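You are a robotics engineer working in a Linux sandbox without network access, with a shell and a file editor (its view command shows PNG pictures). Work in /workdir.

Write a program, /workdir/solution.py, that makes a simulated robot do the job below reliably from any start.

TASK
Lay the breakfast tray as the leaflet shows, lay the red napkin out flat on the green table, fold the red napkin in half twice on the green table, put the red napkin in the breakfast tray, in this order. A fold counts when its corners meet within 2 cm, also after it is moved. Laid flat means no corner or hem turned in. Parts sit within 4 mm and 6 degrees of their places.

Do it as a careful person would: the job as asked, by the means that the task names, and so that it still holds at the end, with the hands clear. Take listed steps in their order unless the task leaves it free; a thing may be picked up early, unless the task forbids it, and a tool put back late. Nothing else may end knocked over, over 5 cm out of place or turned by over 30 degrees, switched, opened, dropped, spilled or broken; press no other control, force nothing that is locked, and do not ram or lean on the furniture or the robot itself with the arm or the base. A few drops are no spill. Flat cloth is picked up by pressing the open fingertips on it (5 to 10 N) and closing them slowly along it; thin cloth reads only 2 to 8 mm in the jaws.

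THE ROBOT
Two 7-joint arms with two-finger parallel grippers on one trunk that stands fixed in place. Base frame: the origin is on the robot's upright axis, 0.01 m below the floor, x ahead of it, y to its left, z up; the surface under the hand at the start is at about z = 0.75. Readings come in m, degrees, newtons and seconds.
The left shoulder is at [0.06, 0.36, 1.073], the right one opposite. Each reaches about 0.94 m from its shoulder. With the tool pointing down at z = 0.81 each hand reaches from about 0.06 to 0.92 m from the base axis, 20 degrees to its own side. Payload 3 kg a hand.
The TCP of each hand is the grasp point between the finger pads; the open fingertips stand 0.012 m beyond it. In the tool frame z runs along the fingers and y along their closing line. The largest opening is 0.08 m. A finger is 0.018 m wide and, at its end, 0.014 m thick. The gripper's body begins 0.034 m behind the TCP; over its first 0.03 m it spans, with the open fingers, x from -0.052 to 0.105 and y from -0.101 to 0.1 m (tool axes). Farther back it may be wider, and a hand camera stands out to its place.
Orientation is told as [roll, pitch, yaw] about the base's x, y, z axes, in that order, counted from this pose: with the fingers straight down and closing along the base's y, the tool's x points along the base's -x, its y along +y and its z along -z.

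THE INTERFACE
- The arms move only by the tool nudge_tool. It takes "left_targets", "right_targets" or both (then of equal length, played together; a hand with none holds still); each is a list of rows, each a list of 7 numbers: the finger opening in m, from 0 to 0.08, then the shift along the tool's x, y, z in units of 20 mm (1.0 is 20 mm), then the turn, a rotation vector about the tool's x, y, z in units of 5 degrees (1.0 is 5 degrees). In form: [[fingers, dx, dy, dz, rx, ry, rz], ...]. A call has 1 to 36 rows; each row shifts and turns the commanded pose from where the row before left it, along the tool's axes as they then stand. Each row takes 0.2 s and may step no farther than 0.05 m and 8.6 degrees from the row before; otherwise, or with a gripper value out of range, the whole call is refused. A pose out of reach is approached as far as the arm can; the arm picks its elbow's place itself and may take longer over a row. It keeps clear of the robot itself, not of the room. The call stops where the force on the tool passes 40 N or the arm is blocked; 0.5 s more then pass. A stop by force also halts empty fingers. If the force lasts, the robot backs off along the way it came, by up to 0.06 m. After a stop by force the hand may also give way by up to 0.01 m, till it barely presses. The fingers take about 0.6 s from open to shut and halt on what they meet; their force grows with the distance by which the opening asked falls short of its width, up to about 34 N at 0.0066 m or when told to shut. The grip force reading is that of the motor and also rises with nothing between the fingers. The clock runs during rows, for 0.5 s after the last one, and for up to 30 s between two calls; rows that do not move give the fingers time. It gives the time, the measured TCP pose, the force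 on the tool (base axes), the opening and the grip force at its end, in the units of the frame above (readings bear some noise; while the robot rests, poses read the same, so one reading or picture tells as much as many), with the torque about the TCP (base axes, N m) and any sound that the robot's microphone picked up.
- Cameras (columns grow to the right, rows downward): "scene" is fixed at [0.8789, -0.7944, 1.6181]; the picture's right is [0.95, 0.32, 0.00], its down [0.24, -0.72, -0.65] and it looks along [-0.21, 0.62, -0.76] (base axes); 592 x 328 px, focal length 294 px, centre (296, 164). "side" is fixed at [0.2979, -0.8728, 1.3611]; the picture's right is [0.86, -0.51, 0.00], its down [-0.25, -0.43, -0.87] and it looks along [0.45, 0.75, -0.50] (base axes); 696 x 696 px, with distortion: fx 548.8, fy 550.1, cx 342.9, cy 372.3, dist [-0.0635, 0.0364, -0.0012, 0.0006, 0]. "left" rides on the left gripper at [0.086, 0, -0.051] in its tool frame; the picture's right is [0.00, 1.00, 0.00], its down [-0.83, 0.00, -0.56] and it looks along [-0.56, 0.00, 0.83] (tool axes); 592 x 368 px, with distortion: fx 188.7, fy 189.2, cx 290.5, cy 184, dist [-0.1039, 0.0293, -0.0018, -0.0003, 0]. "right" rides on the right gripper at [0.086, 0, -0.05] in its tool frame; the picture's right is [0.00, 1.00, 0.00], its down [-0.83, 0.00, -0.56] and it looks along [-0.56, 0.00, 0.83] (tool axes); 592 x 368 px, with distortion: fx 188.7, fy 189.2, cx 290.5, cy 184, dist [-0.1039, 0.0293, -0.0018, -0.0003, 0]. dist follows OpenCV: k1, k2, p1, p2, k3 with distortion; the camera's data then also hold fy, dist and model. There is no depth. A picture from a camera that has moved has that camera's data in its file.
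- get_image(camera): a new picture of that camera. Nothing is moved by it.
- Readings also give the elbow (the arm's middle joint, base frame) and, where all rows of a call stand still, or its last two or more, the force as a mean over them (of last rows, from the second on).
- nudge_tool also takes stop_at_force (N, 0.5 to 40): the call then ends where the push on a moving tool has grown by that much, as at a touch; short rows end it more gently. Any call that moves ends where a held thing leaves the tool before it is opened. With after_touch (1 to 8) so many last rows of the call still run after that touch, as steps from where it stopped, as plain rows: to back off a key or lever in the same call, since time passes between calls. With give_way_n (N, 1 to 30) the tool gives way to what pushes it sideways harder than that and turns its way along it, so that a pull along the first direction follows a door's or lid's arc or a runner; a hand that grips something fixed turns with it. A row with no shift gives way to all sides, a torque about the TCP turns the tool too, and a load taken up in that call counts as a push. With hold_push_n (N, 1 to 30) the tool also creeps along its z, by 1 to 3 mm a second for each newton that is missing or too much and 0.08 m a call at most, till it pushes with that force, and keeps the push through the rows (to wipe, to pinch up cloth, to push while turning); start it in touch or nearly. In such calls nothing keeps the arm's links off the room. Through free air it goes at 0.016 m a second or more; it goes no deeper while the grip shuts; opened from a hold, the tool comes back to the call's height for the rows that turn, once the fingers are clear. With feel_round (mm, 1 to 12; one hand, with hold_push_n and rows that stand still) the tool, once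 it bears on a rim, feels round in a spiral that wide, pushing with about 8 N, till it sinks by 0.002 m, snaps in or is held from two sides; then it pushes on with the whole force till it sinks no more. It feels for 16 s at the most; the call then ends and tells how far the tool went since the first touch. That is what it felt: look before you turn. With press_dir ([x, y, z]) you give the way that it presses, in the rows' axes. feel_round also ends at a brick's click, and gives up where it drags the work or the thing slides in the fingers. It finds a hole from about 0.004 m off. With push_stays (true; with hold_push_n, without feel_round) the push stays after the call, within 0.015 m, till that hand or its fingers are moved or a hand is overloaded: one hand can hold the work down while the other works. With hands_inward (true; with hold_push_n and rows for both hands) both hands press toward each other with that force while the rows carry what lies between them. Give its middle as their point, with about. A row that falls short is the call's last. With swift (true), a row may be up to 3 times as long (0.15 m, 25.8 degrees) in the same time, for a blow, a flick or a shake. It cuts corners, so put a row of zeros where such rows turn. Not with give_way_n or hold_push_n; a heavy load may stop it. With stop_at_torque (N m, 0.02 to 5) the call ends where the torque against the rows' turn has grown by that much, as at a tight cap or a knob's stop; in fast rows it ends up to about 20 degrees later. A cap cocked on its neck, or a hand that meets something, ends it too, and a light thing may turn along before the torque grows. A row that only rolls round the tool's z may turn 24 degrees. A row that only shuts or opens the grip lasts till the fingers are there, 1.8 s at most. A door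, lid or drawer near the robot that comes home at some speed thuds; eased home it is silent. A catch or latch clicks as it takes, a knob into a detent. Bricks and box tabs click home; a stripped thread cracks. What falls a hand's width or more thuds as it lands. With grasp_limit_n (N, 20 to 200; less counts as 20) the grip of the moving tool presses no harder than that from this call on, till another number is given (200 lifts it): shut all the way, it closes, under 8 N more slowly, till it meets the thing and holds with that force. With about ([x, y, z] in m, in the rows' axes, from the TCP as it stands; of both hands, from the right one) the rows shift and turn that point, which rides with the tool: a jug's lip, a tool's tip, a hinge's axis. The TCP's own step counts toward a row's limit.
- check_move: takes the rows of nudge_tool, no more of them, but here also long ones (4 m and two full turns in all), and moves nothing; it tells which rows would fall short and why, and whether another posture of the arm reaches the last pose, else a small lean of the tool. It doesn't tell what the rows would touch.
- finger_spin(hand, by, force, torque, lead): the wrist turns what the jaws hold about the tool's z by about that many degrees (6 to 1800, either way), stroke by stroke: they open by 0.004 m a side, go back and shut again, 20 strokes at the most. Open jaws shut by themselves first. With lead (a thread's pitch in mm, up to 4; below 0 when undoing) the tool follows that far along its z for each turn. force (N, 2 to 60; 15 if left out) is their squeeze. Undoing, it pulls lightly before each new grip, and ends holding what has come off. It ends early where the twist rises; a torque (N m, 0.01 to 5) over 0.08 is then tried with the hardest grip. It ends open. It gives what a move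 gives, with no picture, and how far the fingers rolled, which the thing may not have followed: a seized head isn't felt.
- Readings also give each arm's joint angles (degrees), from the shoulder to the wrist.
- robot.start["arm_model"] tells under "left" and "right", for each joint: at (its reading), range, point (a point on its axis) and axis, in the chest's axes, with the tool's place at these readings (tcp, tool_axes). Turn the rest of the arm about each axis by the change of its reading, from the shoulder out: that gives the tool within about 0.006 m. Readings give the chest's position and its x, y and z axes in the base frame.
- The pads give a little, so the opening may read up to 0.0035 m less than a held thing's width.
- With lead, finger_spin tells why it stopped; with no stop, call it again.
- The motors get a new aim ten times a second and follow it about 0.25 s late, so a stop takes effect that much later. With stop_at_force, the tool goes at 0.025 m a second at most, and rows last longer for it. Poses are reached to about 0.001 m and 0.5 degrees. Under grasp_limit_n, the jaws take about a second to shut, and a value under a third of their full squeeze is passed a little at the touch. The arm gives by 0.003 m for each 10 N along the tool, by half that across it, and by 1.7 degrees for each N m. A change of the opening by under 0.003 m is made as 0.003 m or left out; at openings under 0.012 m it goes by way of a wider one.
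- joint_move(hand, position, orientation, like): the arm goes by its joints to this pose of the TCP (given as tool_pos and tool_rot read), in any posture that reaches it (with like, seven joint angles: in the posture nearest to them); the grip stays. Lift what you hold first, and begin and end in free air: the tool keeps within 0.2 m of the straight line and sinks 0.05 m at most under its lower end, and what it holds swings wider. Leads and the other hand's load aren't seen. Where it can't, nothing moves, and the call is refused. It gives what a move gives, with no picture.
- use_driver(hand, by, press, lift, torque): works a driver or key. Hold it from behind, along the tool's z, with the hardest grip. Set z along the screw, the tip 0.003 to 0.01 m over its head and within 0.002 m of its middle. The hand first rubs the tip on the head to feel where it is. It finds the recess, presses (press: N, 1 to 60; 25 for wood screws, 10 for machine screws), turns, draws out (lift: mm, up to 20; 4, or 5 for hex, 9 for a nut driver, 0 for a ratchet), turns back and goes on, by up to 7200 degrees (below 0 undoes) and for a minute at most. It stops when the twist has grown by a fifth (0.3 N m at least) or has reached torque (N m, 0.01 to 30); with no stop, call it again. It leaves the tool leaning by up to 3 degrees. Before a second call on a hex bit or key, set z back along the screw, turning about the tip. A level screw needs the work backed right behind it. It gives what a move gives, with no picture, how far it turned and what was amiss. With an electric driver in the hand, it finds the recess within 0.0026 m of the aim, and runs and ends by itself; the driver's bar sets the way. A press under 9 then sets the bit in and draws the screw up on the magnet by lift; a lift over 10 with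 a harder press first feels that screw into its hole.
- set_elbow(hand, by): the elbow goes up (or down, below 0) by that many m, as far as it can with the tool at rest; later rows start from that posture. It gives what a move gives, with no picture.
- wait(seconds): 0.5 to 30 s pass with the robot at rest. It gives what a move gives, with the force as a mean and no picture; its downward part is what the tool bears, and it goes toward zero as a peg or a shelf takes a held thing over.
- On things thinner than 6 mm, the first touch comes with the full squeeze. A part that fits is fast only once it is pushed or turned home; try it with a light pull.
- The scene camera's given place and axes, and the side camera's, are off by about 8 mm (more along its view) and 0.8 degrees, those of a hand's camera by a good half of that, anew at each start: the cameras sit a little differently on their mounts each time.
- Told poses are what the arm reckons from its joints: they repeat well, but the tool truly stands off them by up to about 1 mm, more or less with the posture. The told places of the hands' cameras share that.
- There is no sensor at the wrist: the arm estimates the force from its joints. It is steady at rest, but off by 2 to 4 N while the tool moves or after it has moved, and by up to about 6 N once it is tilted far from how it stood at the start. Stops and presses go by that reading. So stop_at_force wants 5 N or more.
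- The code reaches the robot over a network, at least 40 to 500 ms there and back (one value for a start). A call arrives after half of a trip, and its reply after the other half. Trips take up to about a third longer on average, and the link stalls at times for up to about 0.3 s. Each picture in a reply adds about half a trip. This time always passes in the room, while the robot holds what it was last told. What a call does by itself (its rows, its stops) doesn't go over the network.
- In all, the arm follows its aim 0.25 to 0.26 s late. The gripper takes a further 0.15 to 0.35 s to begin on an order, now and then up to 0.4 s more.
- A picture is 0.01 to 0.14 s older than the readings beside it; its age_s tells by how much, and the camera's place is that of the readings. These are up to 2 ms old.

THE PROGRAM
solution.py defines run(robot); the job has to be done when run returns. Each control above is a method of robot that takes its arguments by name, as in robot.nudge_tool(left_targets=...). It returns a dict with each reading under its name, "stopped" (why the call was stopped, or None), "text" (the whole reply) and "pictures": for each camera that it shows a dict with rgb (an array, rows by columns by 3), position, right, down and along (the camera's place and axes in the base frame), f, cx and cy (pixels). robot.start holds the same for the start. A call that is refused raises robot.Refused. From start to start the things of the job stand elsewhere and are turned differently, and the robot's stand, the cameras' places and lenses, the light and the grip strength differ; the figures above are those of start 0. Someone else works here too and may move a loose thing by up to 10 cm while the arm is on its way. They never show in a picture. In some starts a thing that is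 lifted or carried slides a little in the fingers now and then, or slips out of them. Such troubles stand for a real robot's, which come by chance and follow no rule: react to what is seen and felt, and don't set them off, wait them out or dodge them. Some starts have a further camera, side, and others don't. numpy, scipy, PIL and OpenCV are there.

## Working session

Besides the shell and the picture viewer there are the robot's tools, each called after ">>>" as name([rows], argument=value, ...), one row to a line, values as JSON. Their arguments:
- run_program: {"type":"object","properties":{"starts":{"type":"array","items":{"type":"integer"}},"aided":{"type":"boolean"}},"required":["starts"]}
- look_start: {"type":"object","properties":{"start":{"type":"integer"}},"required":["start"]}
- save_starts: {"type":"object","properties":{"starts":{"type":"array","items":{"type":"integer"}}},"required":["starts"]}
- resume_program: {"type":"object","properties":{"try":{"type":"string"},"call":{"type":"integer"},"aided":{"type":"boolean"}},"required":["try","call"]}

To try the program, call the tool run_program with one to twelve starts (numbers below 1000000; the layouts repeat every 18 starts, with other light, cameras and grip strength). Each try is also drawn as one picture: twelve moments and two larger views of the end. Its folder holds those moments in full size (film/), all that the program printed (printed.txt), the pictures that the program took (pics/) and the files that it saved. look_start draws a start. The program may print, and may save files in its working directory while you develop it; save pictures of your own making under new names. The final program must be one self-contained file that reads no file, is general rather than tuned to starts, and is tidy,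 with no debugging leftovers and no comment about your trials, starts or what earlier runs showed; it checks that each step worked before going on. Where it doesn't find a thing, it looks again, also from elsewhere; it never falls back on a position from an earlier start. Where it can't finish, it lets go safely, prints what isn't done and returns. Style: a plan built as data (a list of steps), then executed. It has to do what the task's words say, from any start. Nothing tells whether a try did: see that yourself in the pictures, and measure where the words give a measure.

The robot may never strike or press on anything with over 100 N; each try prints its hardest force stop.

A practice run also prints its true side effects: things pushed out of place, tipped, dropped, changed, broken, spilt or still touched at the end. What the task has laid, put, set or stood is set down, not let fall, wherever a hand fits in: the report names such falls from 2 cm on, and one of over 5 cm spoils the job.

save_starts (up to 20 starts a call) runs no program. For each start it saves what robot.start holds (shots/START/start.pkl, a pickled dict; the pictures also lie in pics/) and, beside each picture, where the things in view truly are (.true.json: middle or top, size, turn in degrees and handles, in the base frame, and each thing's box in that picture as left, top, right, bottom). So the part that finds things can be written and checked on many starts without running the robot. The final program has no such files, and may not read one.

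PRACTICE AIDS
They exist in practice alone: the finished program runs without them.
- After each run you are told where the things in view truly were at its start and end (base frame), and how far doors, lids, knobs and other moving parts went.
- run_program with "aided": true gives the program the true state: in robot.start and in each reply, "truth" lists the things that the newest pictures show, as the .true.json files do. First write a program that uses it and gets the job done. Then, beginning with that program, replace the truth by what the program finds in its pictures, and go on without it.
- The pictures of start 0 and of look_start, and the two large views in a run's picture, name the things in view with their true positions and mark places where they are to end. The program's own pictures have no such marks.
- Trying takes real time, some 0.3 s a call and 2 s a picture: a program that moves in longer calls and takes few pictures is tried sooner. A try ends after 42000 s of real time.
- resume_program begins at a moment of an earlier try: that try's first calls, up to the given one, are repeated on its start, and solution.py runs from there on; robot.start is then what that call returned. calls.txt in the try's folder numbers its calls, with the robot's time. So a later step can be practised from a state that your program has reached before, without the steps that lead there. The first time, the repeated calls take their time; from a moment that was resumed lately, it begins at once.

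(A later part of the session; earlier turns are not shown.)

```bash
cd /workdir && ls && wc -l src/* dev/*
```

```text
J.pkl
__pycache__
ba.pkl
ba.py
build.sh
cc.py
dev
ed.py
fv.py
lay.py
lg.sh
lib.py
mock.py
mont.py
nl.sh
pad.py
pad2.py
pics
runs
rv.py
shots
solution.py
src
src_old1
src_old2
start0
t1.py
t2.py
t_list.py
tc.py
tops.py
tv1.py
tv2.py
tv3.py
tv4.py
tv5.py
vis.py
   129 src/10_base.py
   129 src/20_shapes.py
   179 src/30_view.py
   179 src/40_world.py
   155 src/50_arms.py
   144 src/60_bench.py
   295 src/70_parts.py
   135 src/80_cloth.py
   179 src/85_lift.py
   229 src/90_napkin.py
    52 src/95_plan.py
    60 dev/base0.py
    81 dev/cd.py
    61 dev/debug.py
    24 dev/e1.py
    19 dev/e2.py
    20 dev/e3.py
    19 dev/e4.py
     4 dev/e5.py
     6 dev/e6.py
    73 dev/fx.py
    12 dev/r1.py
     6 dev/r2.py
    36 dev/x.py
    21 dev/x_fold.py
  2247 total
```

```bash
cd /workdir && cat src/10_base.py src/30_view.py src/40_world.py
```

```text
"""Lay the breakfast tray, then spread the napkin, fold it twice and put it in the tray.

The job is the list PLAN at the end of this file. Lengths are in metres and angles in degrees.
A tool pose is [x, y, z, roll, pitch, yaw] as the robot reads it; a frame is a 4 x 4 matrix.
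"""
from collections import namedtuple
from copy import copy
from itertools import islice, product

import cv2
import numpy as np
from scipy import ndimage
from scipy.optimize import least_squares
from scipy.spatial.distance import cdist
from scipy.spatial.transform import Rotation

HANDS = ("left", "right")
UP = np.array([0.0, 0.0, 1.0])


class Setback(Exception):
    """An attempt did not work out; the step may be tried again."""


class Undone(Setback):
    """What the step before achieved no longer holds."""


# ---------------------------------------------------------------- geometry

def norm(v):
    return np.linalg.norm(v, axis=-1)


def unit(v):
    return v / np.maximum(norm(v), 1e-12)[..., None]


def heading(angle):
    """The level unit vector that points that many degrees left of the base's x."""
    return np.array([np.cos(np.radians(angle)), np.sin(np.radians(angle)), 0.0])


def bearing(v):
    return np.degrees(np.arctan2(v[1], v[0]))


def wrapped(angle, middle=0.0, period=360.0):
    return (angle - middle + period / 2) % period - period / 2 + middle


def angle_between(a, b):
    return np.degrees(np.arccos(np.clip(np.sum(unit(a) * unit(b), -1), -1, 1)))


def frame(rotation, origin):
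    result = np.eye(4)
    result[:3, :3], result[:3, 3] = rotation, origin
    return result


def level_frame(origin, yaw=0.0, tilt=0.0):
    """A frame whose z leans by tilt toward the heading yaw."""
    return frame(Rotation.from_euler("yz", [tilt, yaw], degrees=True).as_matrix(), origin)


def shifted(start, by):
    """The frame moved by by[:3] and turned about its own origin by the rotation vector by[3:]."""
    turn = cv2.Rodrigues(np.radians(np.asarray(by[3:6], float)))[0]
    return frame(turn @ start[:3, :3], start[:3, 3] + by[:3])


def inverse(f):
    return frame(f[:3, :3].T, -f[:3, :3].T @ f[:3, 3])


def placed(f, points):
    return np.asarray(points, float) @ f[:3, :3].T + f[:3, 3]


def pose(position, yaw=0.0, lean=0.0, roll=0.0):
    """A tool pose. A positive lean tips the hand about its closing line, camera side up."""
    return np.array([*position, roll, lean, yaw], float)


def raised(p, by):
    result = np.array(p, float)
    result[2] += by
    return result


def at_height(p, z):
    return raised(p, z - p[2])


POINTING_DOWN = np.diag([-1.0, 1.0, -1.0])


def tool_frame(p):
    return frame(Rotation.from_euler("xyz", p[3:], degrees=True).as_matrix() @ POINTING_DOWN, p[:3])


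def tool_pose(f):
    return np.r_[f[:3, 3], Rotation.from_matrix(f[:3, :3] @ POINTING_DOWN).as_euler("xyz", degrees=True)]


def tipped(p, toward, angle):
    """The tool pose with its fingers swung by this angle from straight down toward a level direction."""
    return tool_pose(shifted(tool_frame(p), np.r_[0, 0, 0, angle * unit(np.cross(toward, UP))]))


def carried(p, motion):
    """The tool pose after a level motion, given as a frame."""
    return np.r_[placed(motion, p[:3]), p[3:5], p[5] + bearing(motion[:, 0])]


def box(xs, ys, zs, spacing=1.0):
    """A lattice of points that fills the box with these ranges."""
    axes = [np.linspace(a, b, int(abs(b - a) / spacing) + 2) for a, b in (xs, ys, zs)]
    return np.array(list(product(*axes)))


def circle(radius, z, count):
    """Points and counter-clockwise tangents of a level circle round the z axis."""
    a = np.linspace(0, 2 * np.pi, count, endpoint=False)
    return (np.c_[radius * np.cos(a), radius * np.sin(a), np.full(count, z)],
            np.c_[-np.sin(a), np.cos(a), np.zeros(count)])


# ---------------------------------------------------------------- pictures

class Mount:
    """Where a hand's camera is said to sit in the tool's frame, and how far off that it is."""

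    def __init__(self, told):
        self.told, self.error = told, np.zeros(6)


def camera_frame(picture):
    axes = np.array([picture["right"], picture["down"], picture["along"]], float).T
    return frame(Rotation.from_matrix(axes).as_matrix(), picture["position"])


def sample(image, pixels):
    """The image's values at these (column, row) places, interpolated."""
    flat = np.clip(pixels, -9, 9999).astype(np.float32).reshape(-1, 2)
    grid = np.resize(flat, (len(flat) // 512 + 1, 512, 2))
    values = cv2.remap(image, grid, None, cv2.INTER_LINEAR, borderMode=cv2.BORDER_REPLICATE)
    return values.reshape(-1, *image.shape[2:])[:len(flat)].reshape(pixels.shape[:-1] + image.shape[2:])


class View:
    """One picture with its camera, its edges and its colours."""

    def __init__(self, picture, mount=None, gap=OPEN):
        self.rgb = np.asarray(picture["rgb"], np.float32)
        self.told, self.mount, self.gap = camera_frame(picture), mount, gap
        self.focal = np.array([picture["f"], picture.get("fy", picture["f"])], float)
        self.centre = np.array([picture["cx"], picture["cy"]], float) - 0.5
        self.dist = np.array(picture.get("dist", np.zeros(5)), float)
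        self.find_edges()
        self.find_colours()
        self.settle()

    def find_edges(self):
        r, g, b = cv2.split(np.log(cv2.GaussianBlur(self.rgb, (0, 0), 0.8) + 15))
        tones = cv2.merge([(r + g + b) / 3, 2 * (r - g), 2 * (b - g)])
        self.slopes = [cv2.Sobel(tones, cv2.CV_32F, dx, 1 - dx, scale=0.125) for dx in (1, 0)]

    def find_colours(self):
        """A mask for each colour. Tints are counted from the table's green, which takes out the cast."""
        r, g, b = cv2.split(np.log(cv2.GaussianBlur(self.rgb, (0, 0), 0.7) + 4))
        table = (g - r > 0.1) & (g - b > 0.15)
        usual = [np.median(c[table]) for c in (r - g, b - g)] if table.sum() > 500 else [-0.24, -0.3]
        red, blue = r - g - np.float32(usual[0]), b - g - np.float32(usual[1])
        green = (red < 0.2) & (abs(blue) < 0.19)
        levels = np.clip(100 + 500 * red * green, 0, 255).astype(np.uint8)
        redder = red - (cv2.medianBlur(levels, 61) - 100.0) / 500 > 0.09
        cloth = (red > 0.5) & (blue > 0.14 - 0.6 * np.maximum(red - 0.8, 0))
        masks = {"green": green, "red": cloth,
                 "foreign": (redder | ~green) & ~cloth,
                 "blue": (blue > 0.15) & (red < blue - 0.05),
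                 "gold": (red > 0.2) & (blue < -0.4),
                 "wood": (red > 0.45) & (blue < 0.14) & ~cloth,
                 "white": redder & (red < 0.6) & (blue > -0.15) & (blue < red + 0.05) | (g > np.log(250))}
        self.masks = {name: mask.astype(np.float32) for name, mask in masks.items()}

    def settle(self):
        """Take up the mount's present error: place the camera and mask the hand in its picture."""
        self.frame = self.told
        self.clear = np.zeros(self.rgb.shape[:2], np.float32)
        self.clear[3:-3, 3:-3] = 1
        if self.mount:
            self.frame = self.told @ shifted(np.eye(4), self.mount.error)
            self.tool = self.told @ inverse(self.mount.told)
            half = self.gap / 2
            pad = box((-0.0095, 0.0095), (half, half + 0.014), (-0.007, FINGERTIP))
            shank = np.vstack([box((-0.01, 0.01), (half + 0.008, half + 0.016), (-0.007, -0.005)),
                               box((-0.011, 0.011), (half + 0.004, half + 0.028), (-0.04, -0.028))])
            shapes = [points * [1, side, 1] for points in (pad, shank) for side in (1, -1)]
            shapes += [box((-0.014, 0.014), (y, y + 0.02), (-0.06, -0.034)) for y in np.arange(-0.11, 0.1, 0.02)]
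            for points in shapes:
                self.ignore(placed(self.tool, points))
        self.eye = self.frame[:3, 3]

    def ignore(self, points):
        """Mask what lies behind the convex thing that these points span."""
        hull = cv2.convexHull(np.round(self.project(points)).astype(np.int32))
        cv2.fillConvexPoly(self.clear, hull, 0)
        cv2.polylines(self.clear, [hull], True, 0, 4)

    def pixels(self, points):
        """Where points given in the camera's own frame show."""
        depth = np.maximum(points[..., 2], 1e-3)
        x, y = points[..., 0] / depth, points[..., 1] / depth
        k1, k2, p1, p2, k3 = self.dist
        r = np.minimum(x * x + y * y, 9.0)
        scale = 1 + r * (k1 + r * (k2 + r * k3))
        return np.stack([x * scale + 2 * p1 * x * y + p2 * (r + 2 * x * x),
                         y * scale + 2 * p2 * x * y + p1 * (r + 2 * y * y)], -1) * self.focal + self.centre

    def project(self, points):
        return self.pixels(placed(inverse(self.frame), points))

    def shows(self, pixels):
        return sample(self.clear, pixels) > 0.99

    def colours(self, points):
        """For each colour, which of the points show in it; under "seen", which show at all."""
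        pixels = self.project(points)
        seen = self.shows(pixels)
        return {"seen": seen, **{name: seen & (sample(mask, pixels) > 0.5) for name, mask in self.masks.items()}}

    def trace(self, points, tangents):
        """Pixels and outward normals of an outline given in the camera's frame."""
        pixels = self.pixels(points)
        along = unit(self.pixels(points + 0.0005 * tangents) - pixels)
        return pixels, np.stack([-along[..., 1], along[..., 0]], -1)

    def support(self, shape, where, shifts=np.zeros((1, 3))):
        """How much of the shape's outline lies on edges, and how much of it shows, for each shift."""
        outline = shape(placed(inverse(where), self.eye))
        to_camera = inverse(self.frame)
        points = placed(to_camera, placed(where, outline.points) + shifts[:, None])
        pixels, out = self.trace(points, outline.tangents @ (to_camera @ where)[:3, :3].T)
        gx, gy = (sample(slope, pixels) for slope in self.slopes)
        across = norm(gx * out[..., :1] + gy * out[..., 1:])
        along = norm(gx * out[..., 1:] - gy * out[..., :1])
        shown = self.shows(pixels) & (sample(self.masks["red"], pixels - 2.5 * out) < 0.5)
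        strength = np.maximum(across - 2 * along, 0) / (across + 0.04)
        return (strength * shown).mean(axis=1), shown.mean(axis=1)

    def match(self, outline, to_camera, reach):
        """The strongest edge within reach pixels of each outline point: place, normal and weight."""
        pixels, out = self.trace(placed(to_camera, outline.points), outline.tangents @ to_camera[:3, :3].T)
        steps = np.arange(-reach - 3, reach + 3.01, 0.5)
        line = pixels[:, None] + out[:, None] * steps[:, None]
        sideways = out[:, None, ::-1] * [1, -1]
        profile = np.mean([sample(self.rgb, line + k * sideways) for k in (-1.5, -0.5, 0.5, 1.5)], axis=0)
        slope, relative = (2 * ndimage.gaussian_filter1d(p, 1.5, axis=1, order=1)[:, 5:-5]
                           for p in (profile, 80 * np.log(profile + 25)))
        strength = np.where(outline.cues.any(axis=1)[:, None], np.sum(slope * outline.cues[:, None], -1),
                            norm(relative))
        rows, k = np.arange(len(pixels)), strength[:, 1:-1].argmax(axis=1) + 1
        before, peak, after = (strength[rows, k + i] for i in (-1, 0, 1))
        found = (peak > np.maximum(before, after)) & (peak > 1.5)
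        offset = steps[5:-5][k] + found * 0.25 * (before - after) / np.minimum(before - 2 * peak + after, -1e-6)
        return pixels + out * offset[:, None], out, found * np.minimum(peak / 6, 1)


def support(views, shape, where, shifts=np.zeros((1, 3))):
    """The share of the shape's outline that lies on edges in these views, for each shift."""
    on_edges, shown = np.sum([view.support(shape, where, shifts) for view in views], axis=0)
    return on_edges / np.maximum(shown, 0.6)


def fit(terms, spread, reaches):
    """The numbers, each about its spread from zero, that bring outlines onto the pictures' edges.

    A term is (view, shape, to_camera), where to_camera(numbers) is the shape's frame in the camera's.
    """
    spread = np.asarray(spread, float)
    numbers = np.zeros(len(spread))
    for reach in reaches:
        matches = []
        for view, shape, to_camera in terms:
            where = to_camera(numbers * spread)
            outline = shape(inverse(where)[:3, 3])
            edges, out, weight = view.match(outline, where, reach)
            use = (weight > 0) & (view.shows(edges) | (shape is pad_outline))
            matches.append((view, to_camera, outline.points[use], edges[use], out[use] * weight[use, None]))
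        soft = max(reach / 6, 0.5)

        def misses(x):
            miss = np.concatenate([np.sum((view.pixels(placed(to_camera(x * spread), points)) - edges) * out, 1)
                                   for view, to_camera, points, edges, out in matches])
            return np.r_[np.sign(miss) * soft * np.sqrt(np.log1p((miss / soft) ** 2)), x]

        numbers = least_squares(misses, numbers, ftol=1e-4, xtol=1e-4, max_nfev=15).x
    return numbers * spread


def refined(views, shape, where, spread, reaches=(3, 2)):
    """The frame near where in which the shape fits the views best."""
    terms = [(view, shape, lambda x, back=inverse(view.frame): back @ shifted(where, x)) for view in views]
    return shifted(where, fit(terms, spread, reaches))


# ---------------------------------------------------------------- finding things

class Chart:
    """A level grid of cells with, for each colour, the number of views that show it there."""

    def __init__(self, views, where, half, cell):
        self.frame, self.half, self.cell = where, np.asarray(half, float), cell
        cells = np.indices(np.round(2 * self.half / cell).astype(int) + 1)
        self.points = self.point(np.moveaxis(cells, 0, -1))
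        colours = [view.colours(self.points) for view in views]
        self.count = {name: np.sum([c[name] for c in colours], axis=0) for name in colours[0]}
        self.bare = self.count["green"] > 0
        self.covered = ~self.bare & (self.count["seen"] > 0)
        nearest = np.argmin([np.where(c["seen"], norm(self.points - view.eye), np.inf)
                             for c, view in zip(colours, views)], axis=0)
        self.closest = {name: np.choose(nearest, [c[name] for c in colours]) for name in colours[0]}
        self.rgb = np.choose(nearest[..., None], [sample(view.rgb, view.project(self.points)) for view in views])
        self.cloth = self.covered & (2 * self.count["red"] > self.count["seen"])

    def point(self, cells):
        flat = np.asarray(cells, float) * self.cell - self.half
        return placed(self.frame, np.concatenate([flat, np.zeros_like(flat[..., :1])], -1))

    def cells(self, points):
        return (placed(inverse(self.frame), points)[..., :2] + self.half) / self.cell

    def read(self, layer, points, outside=0):
        cells = np.round(self.cells(points)).astype(int)
        inside = np.clip(cells, 0, np.array(layer.shape) - 1)
        return np.where((inside == cells).all(-1), layer[inside[..., 0], inside[..., 1]], outside)

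    def distance_to(self, mask):
        return ndimage.distance_transform_edt(~mask) * self.cell if mask.any() else np.ones(mask.shape)

    def depth_in(self, mask):
        """How far each cell lies inside the mask; below zero, outside."""
        return self.distance_to(~mask) - self.distance_to(mask)

    def opened(self, mask, radius):
        """The mask without whatever is narrower than twice the radius."""
        return mask & (self.distance_to(self.distance_to(~mask) > radius) <= radius + self.cell)

    def rectangle(self, mask):
        """The smallest rectangle round the mask: its frame, x along the short side, and half sizes."""
        corners = self.point(cv2.boxPoints(cv2.minAreaRect(np.argwhere(mask).astype(np.float32))))
        short, long = sorted(np.diff(corners[:3], axis=0), key=norm)
        return level_frame(corners.mean(axis=0), wrapped(bearing(short), 0, 180)), norm([short, long]) / 2


def patches(mask):
    """The connected patches of a mask, the largest first."""
    labels, _ = ndimage.label(mask)
    sizes = np.bincount(labels.ravel())[1:]
    return [labels == k + 1 for k in np.argsort(-sizes)[:24]]


def square_of_shifts(reach, step):
    ticks = np.arange(-reach, reach + step / 2, step)
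    return np.array(list(product(ticks, ticks, [0.0])))


def best_shift(views, shape, where, shifts):
    scores = support(views, shape, where, shifts)
    return scores.max(), shifted(where, np.r_[shifts[scores.argmax()], 0, 0, 0])


MOUNT_SPREAD = [0.006] * 3 + [0.5] * 3


def pad_term(view, error):
    return view, pad_outline, lambda x: inverse(view.mount.told @ shifted(np.eye(4), error(x)))


def calibrate_on_pads(views):
    """Find how far a hand's camera sits off its told place from where it shows the open fingers."""
    mount, outline = views[0].mount, pad_outline(None)
    errors = box(*[(-0.016, 0.016)] * 3, 0.0013)
    back = inverse(mount.told)
    pixels, out = views[0].trace(placed(back, outline.points) - errors[:, None], outline.tangents @ back[:3, :3].T)
    light = np.log(np.max([view.rgb.mean(axis=2) for view in views], axis=0) + 10)
    contrast = np.minimum(sample(light, pixels + 2.5 * out) - sample(light, pixels - 2.5 * out), 0.5)
    rough = np.r_[errors[contrast.mean(axis=1).argmax()], 0, 0, 0]
    mount.error = rough + fit([pad_term(view, lambda x: rough + x) for view in views], MOUNT_SPREAD, (4, 2))
    for view in views:
        view.settle()


def calibrate_on_tray(views, tray):
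    """Refine both cameras' mounts and the tray's frame together; gives the latter."""
    mounts = list({id(view.mount): view.mount for view in views}.values())
    terms = []
    for view in views:
        def error(x, mount=view.mount):
            return mount.error + x[6:].reshape(-1, 6)[mounts.index(mount)]

        def to_camera(x, view=view, error=error):
            return inverse(view.told @ shifted(np.eye(4), error(x))) @ shifted(tray, x)

        terms += [pad_term(view, error), (view, tray_outline, to_camera)]
    found = fit(terms, [0.01, 0.01, 0.01, 0, 0, 2] + MOUNT_SPREAD * len(mounts), (5, 2.5))
    for mount, change in zip(mounts, found[6:].reshape(-1, 6)):
        mount.error = mount.error + change
    for view in views:
        view.settle()
    return shifted(tray, found)


def find_table(views, height):
    """The green table's frame and half sizes."""
    chart = Chart(views, level_frame([0.7, 0, height]), (0.7, 1.0), 0.005)
    green = patches(chart.opened(2 * chart.count["green"] > chart.count["seen"], 0.012))
    if not green or green[0].sum() * chart.cell ** 2 < 0.1:
        raise Setback("the green table is not in view")
    return chart.rectangle(green[0])


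def find_tray(views, chart):
    """The tray's frame: on the table under its middle, x toward the wells."""
    found = patches(chart.opened(chart.covered & ~chart.cloth, 0.03))
    if not found:
        raise Setback("the tray is not in view")
    crosswise, _ = chart.rectangle(max(found, key=lambda patch: (chart.count["wood"][patch] > 0).sum()))
    shifts = np.vstack([square_of_shifts(0.018, 0.003) + UP * z for z in np.arange(-0.03, 0.031, 0.01)])
    _, tray = max((best_shift(views, tray_border, crosswise @ level_frame([0, 0, 0], 90 + turn), shifts)
                   for turn in (-2, 0, 2)), key=lambda result: result[0])
    tray = refined(views, tray_border, tray, [0.02, 0.02, 0.02, 0, 0, 3], (6, 3))
    tray = max((tray, tray @ level_frame([0, 0, 0], 180)), key=lambda f: support(views, well_rims, f)[0])
    if support(views, tray_border, tray)[0] < 0.3:
        raise Setback("the tray is not in view")
    return tray


def on_surface(part, point, direction=None):
    """The frame of a part that stands on this point or, given its top's direction, lies there."""
    if direction is None:
        return level_frame(point + UP * part.height / 2)
    return level_frame(point + UP * part.lying[1], direction, part.lying[0])


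def likeness(views, part, where):
    """How well edges and colour agree with the part being in this frame, from 0 to 1."""
    colours = [view.colours(placed(where, 0.7 * part.skin)) for view in views]
    seen = sum((c["seen"] & ~c["red"]).sum() for c in colours)
    share = sum(c[part.colour].sum() for c in colours) / max(seen, 0.3 * len(part.skin))
    return support(views, part.outline, where)[0] * min(1.0, 0.3 + 2 * share)


def is_propped(views, egg):
    """Whether there is a rest, and not the bare table, round the foot of an upright egg."""
    colours = [view.colours(placed(egg, circle(0.025, 0.014 - EGG_IN_REST, 24)[0])) for view in views]
    return np.mean([c["green"] for c in colours]) < 0.15


def best_lie(views, part, spots, fallen=False):
    """The likeliest frame of the part with its middle over one of the spots, and its likeness."""
    middle = spots.mean(axis=0)
    lies = [level_frame(middle + UP * EGG_IN_REST) if part is EGG else on_surface(part, middle)]
    if part is EGG or fallen:
        lies += [on_surface(part, middle, direction) for direction in range(0, 360, 20)]
    tried = [best_shift(views, part.outline, lie, spots - middle) for lie in lies]
    results = []
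    for _, where in tried[:1] + sorted(tried[1:], key=lambda result: -result[0])[:2]:
        where = refined(views, part.outline, where, [0.004, 0.004, 0, 0, 0, 20], (3, 2, 2))
        if part is not EGG or where[2, 2] < 0.5 or is_propped(views, where):
            results.append((likeness(views, part, where) * (1 if part is EGG or where[2, 2] > 0.5 else 0.8), where))
    return max(results, key=lambda result: result[0])


def find_parts(views, places, parts, least, fallen):
    """The frames of those of the parts that show at these places, each a set of points of the ground."""
    guesses = [(*best_lie(views, part, spots, fallen), part) for part, spots in product(parts, places)]
    frames = {}
    for score, where, part in sorted(guesses, key=lambda guess: -guess[0]):
        if score > least and part not in frames and all(norm(f[:2, 3] - where[:2, 3]) > 0.032
                                                        for f in frames.values()):
            frames[part] = where
    return frames
```

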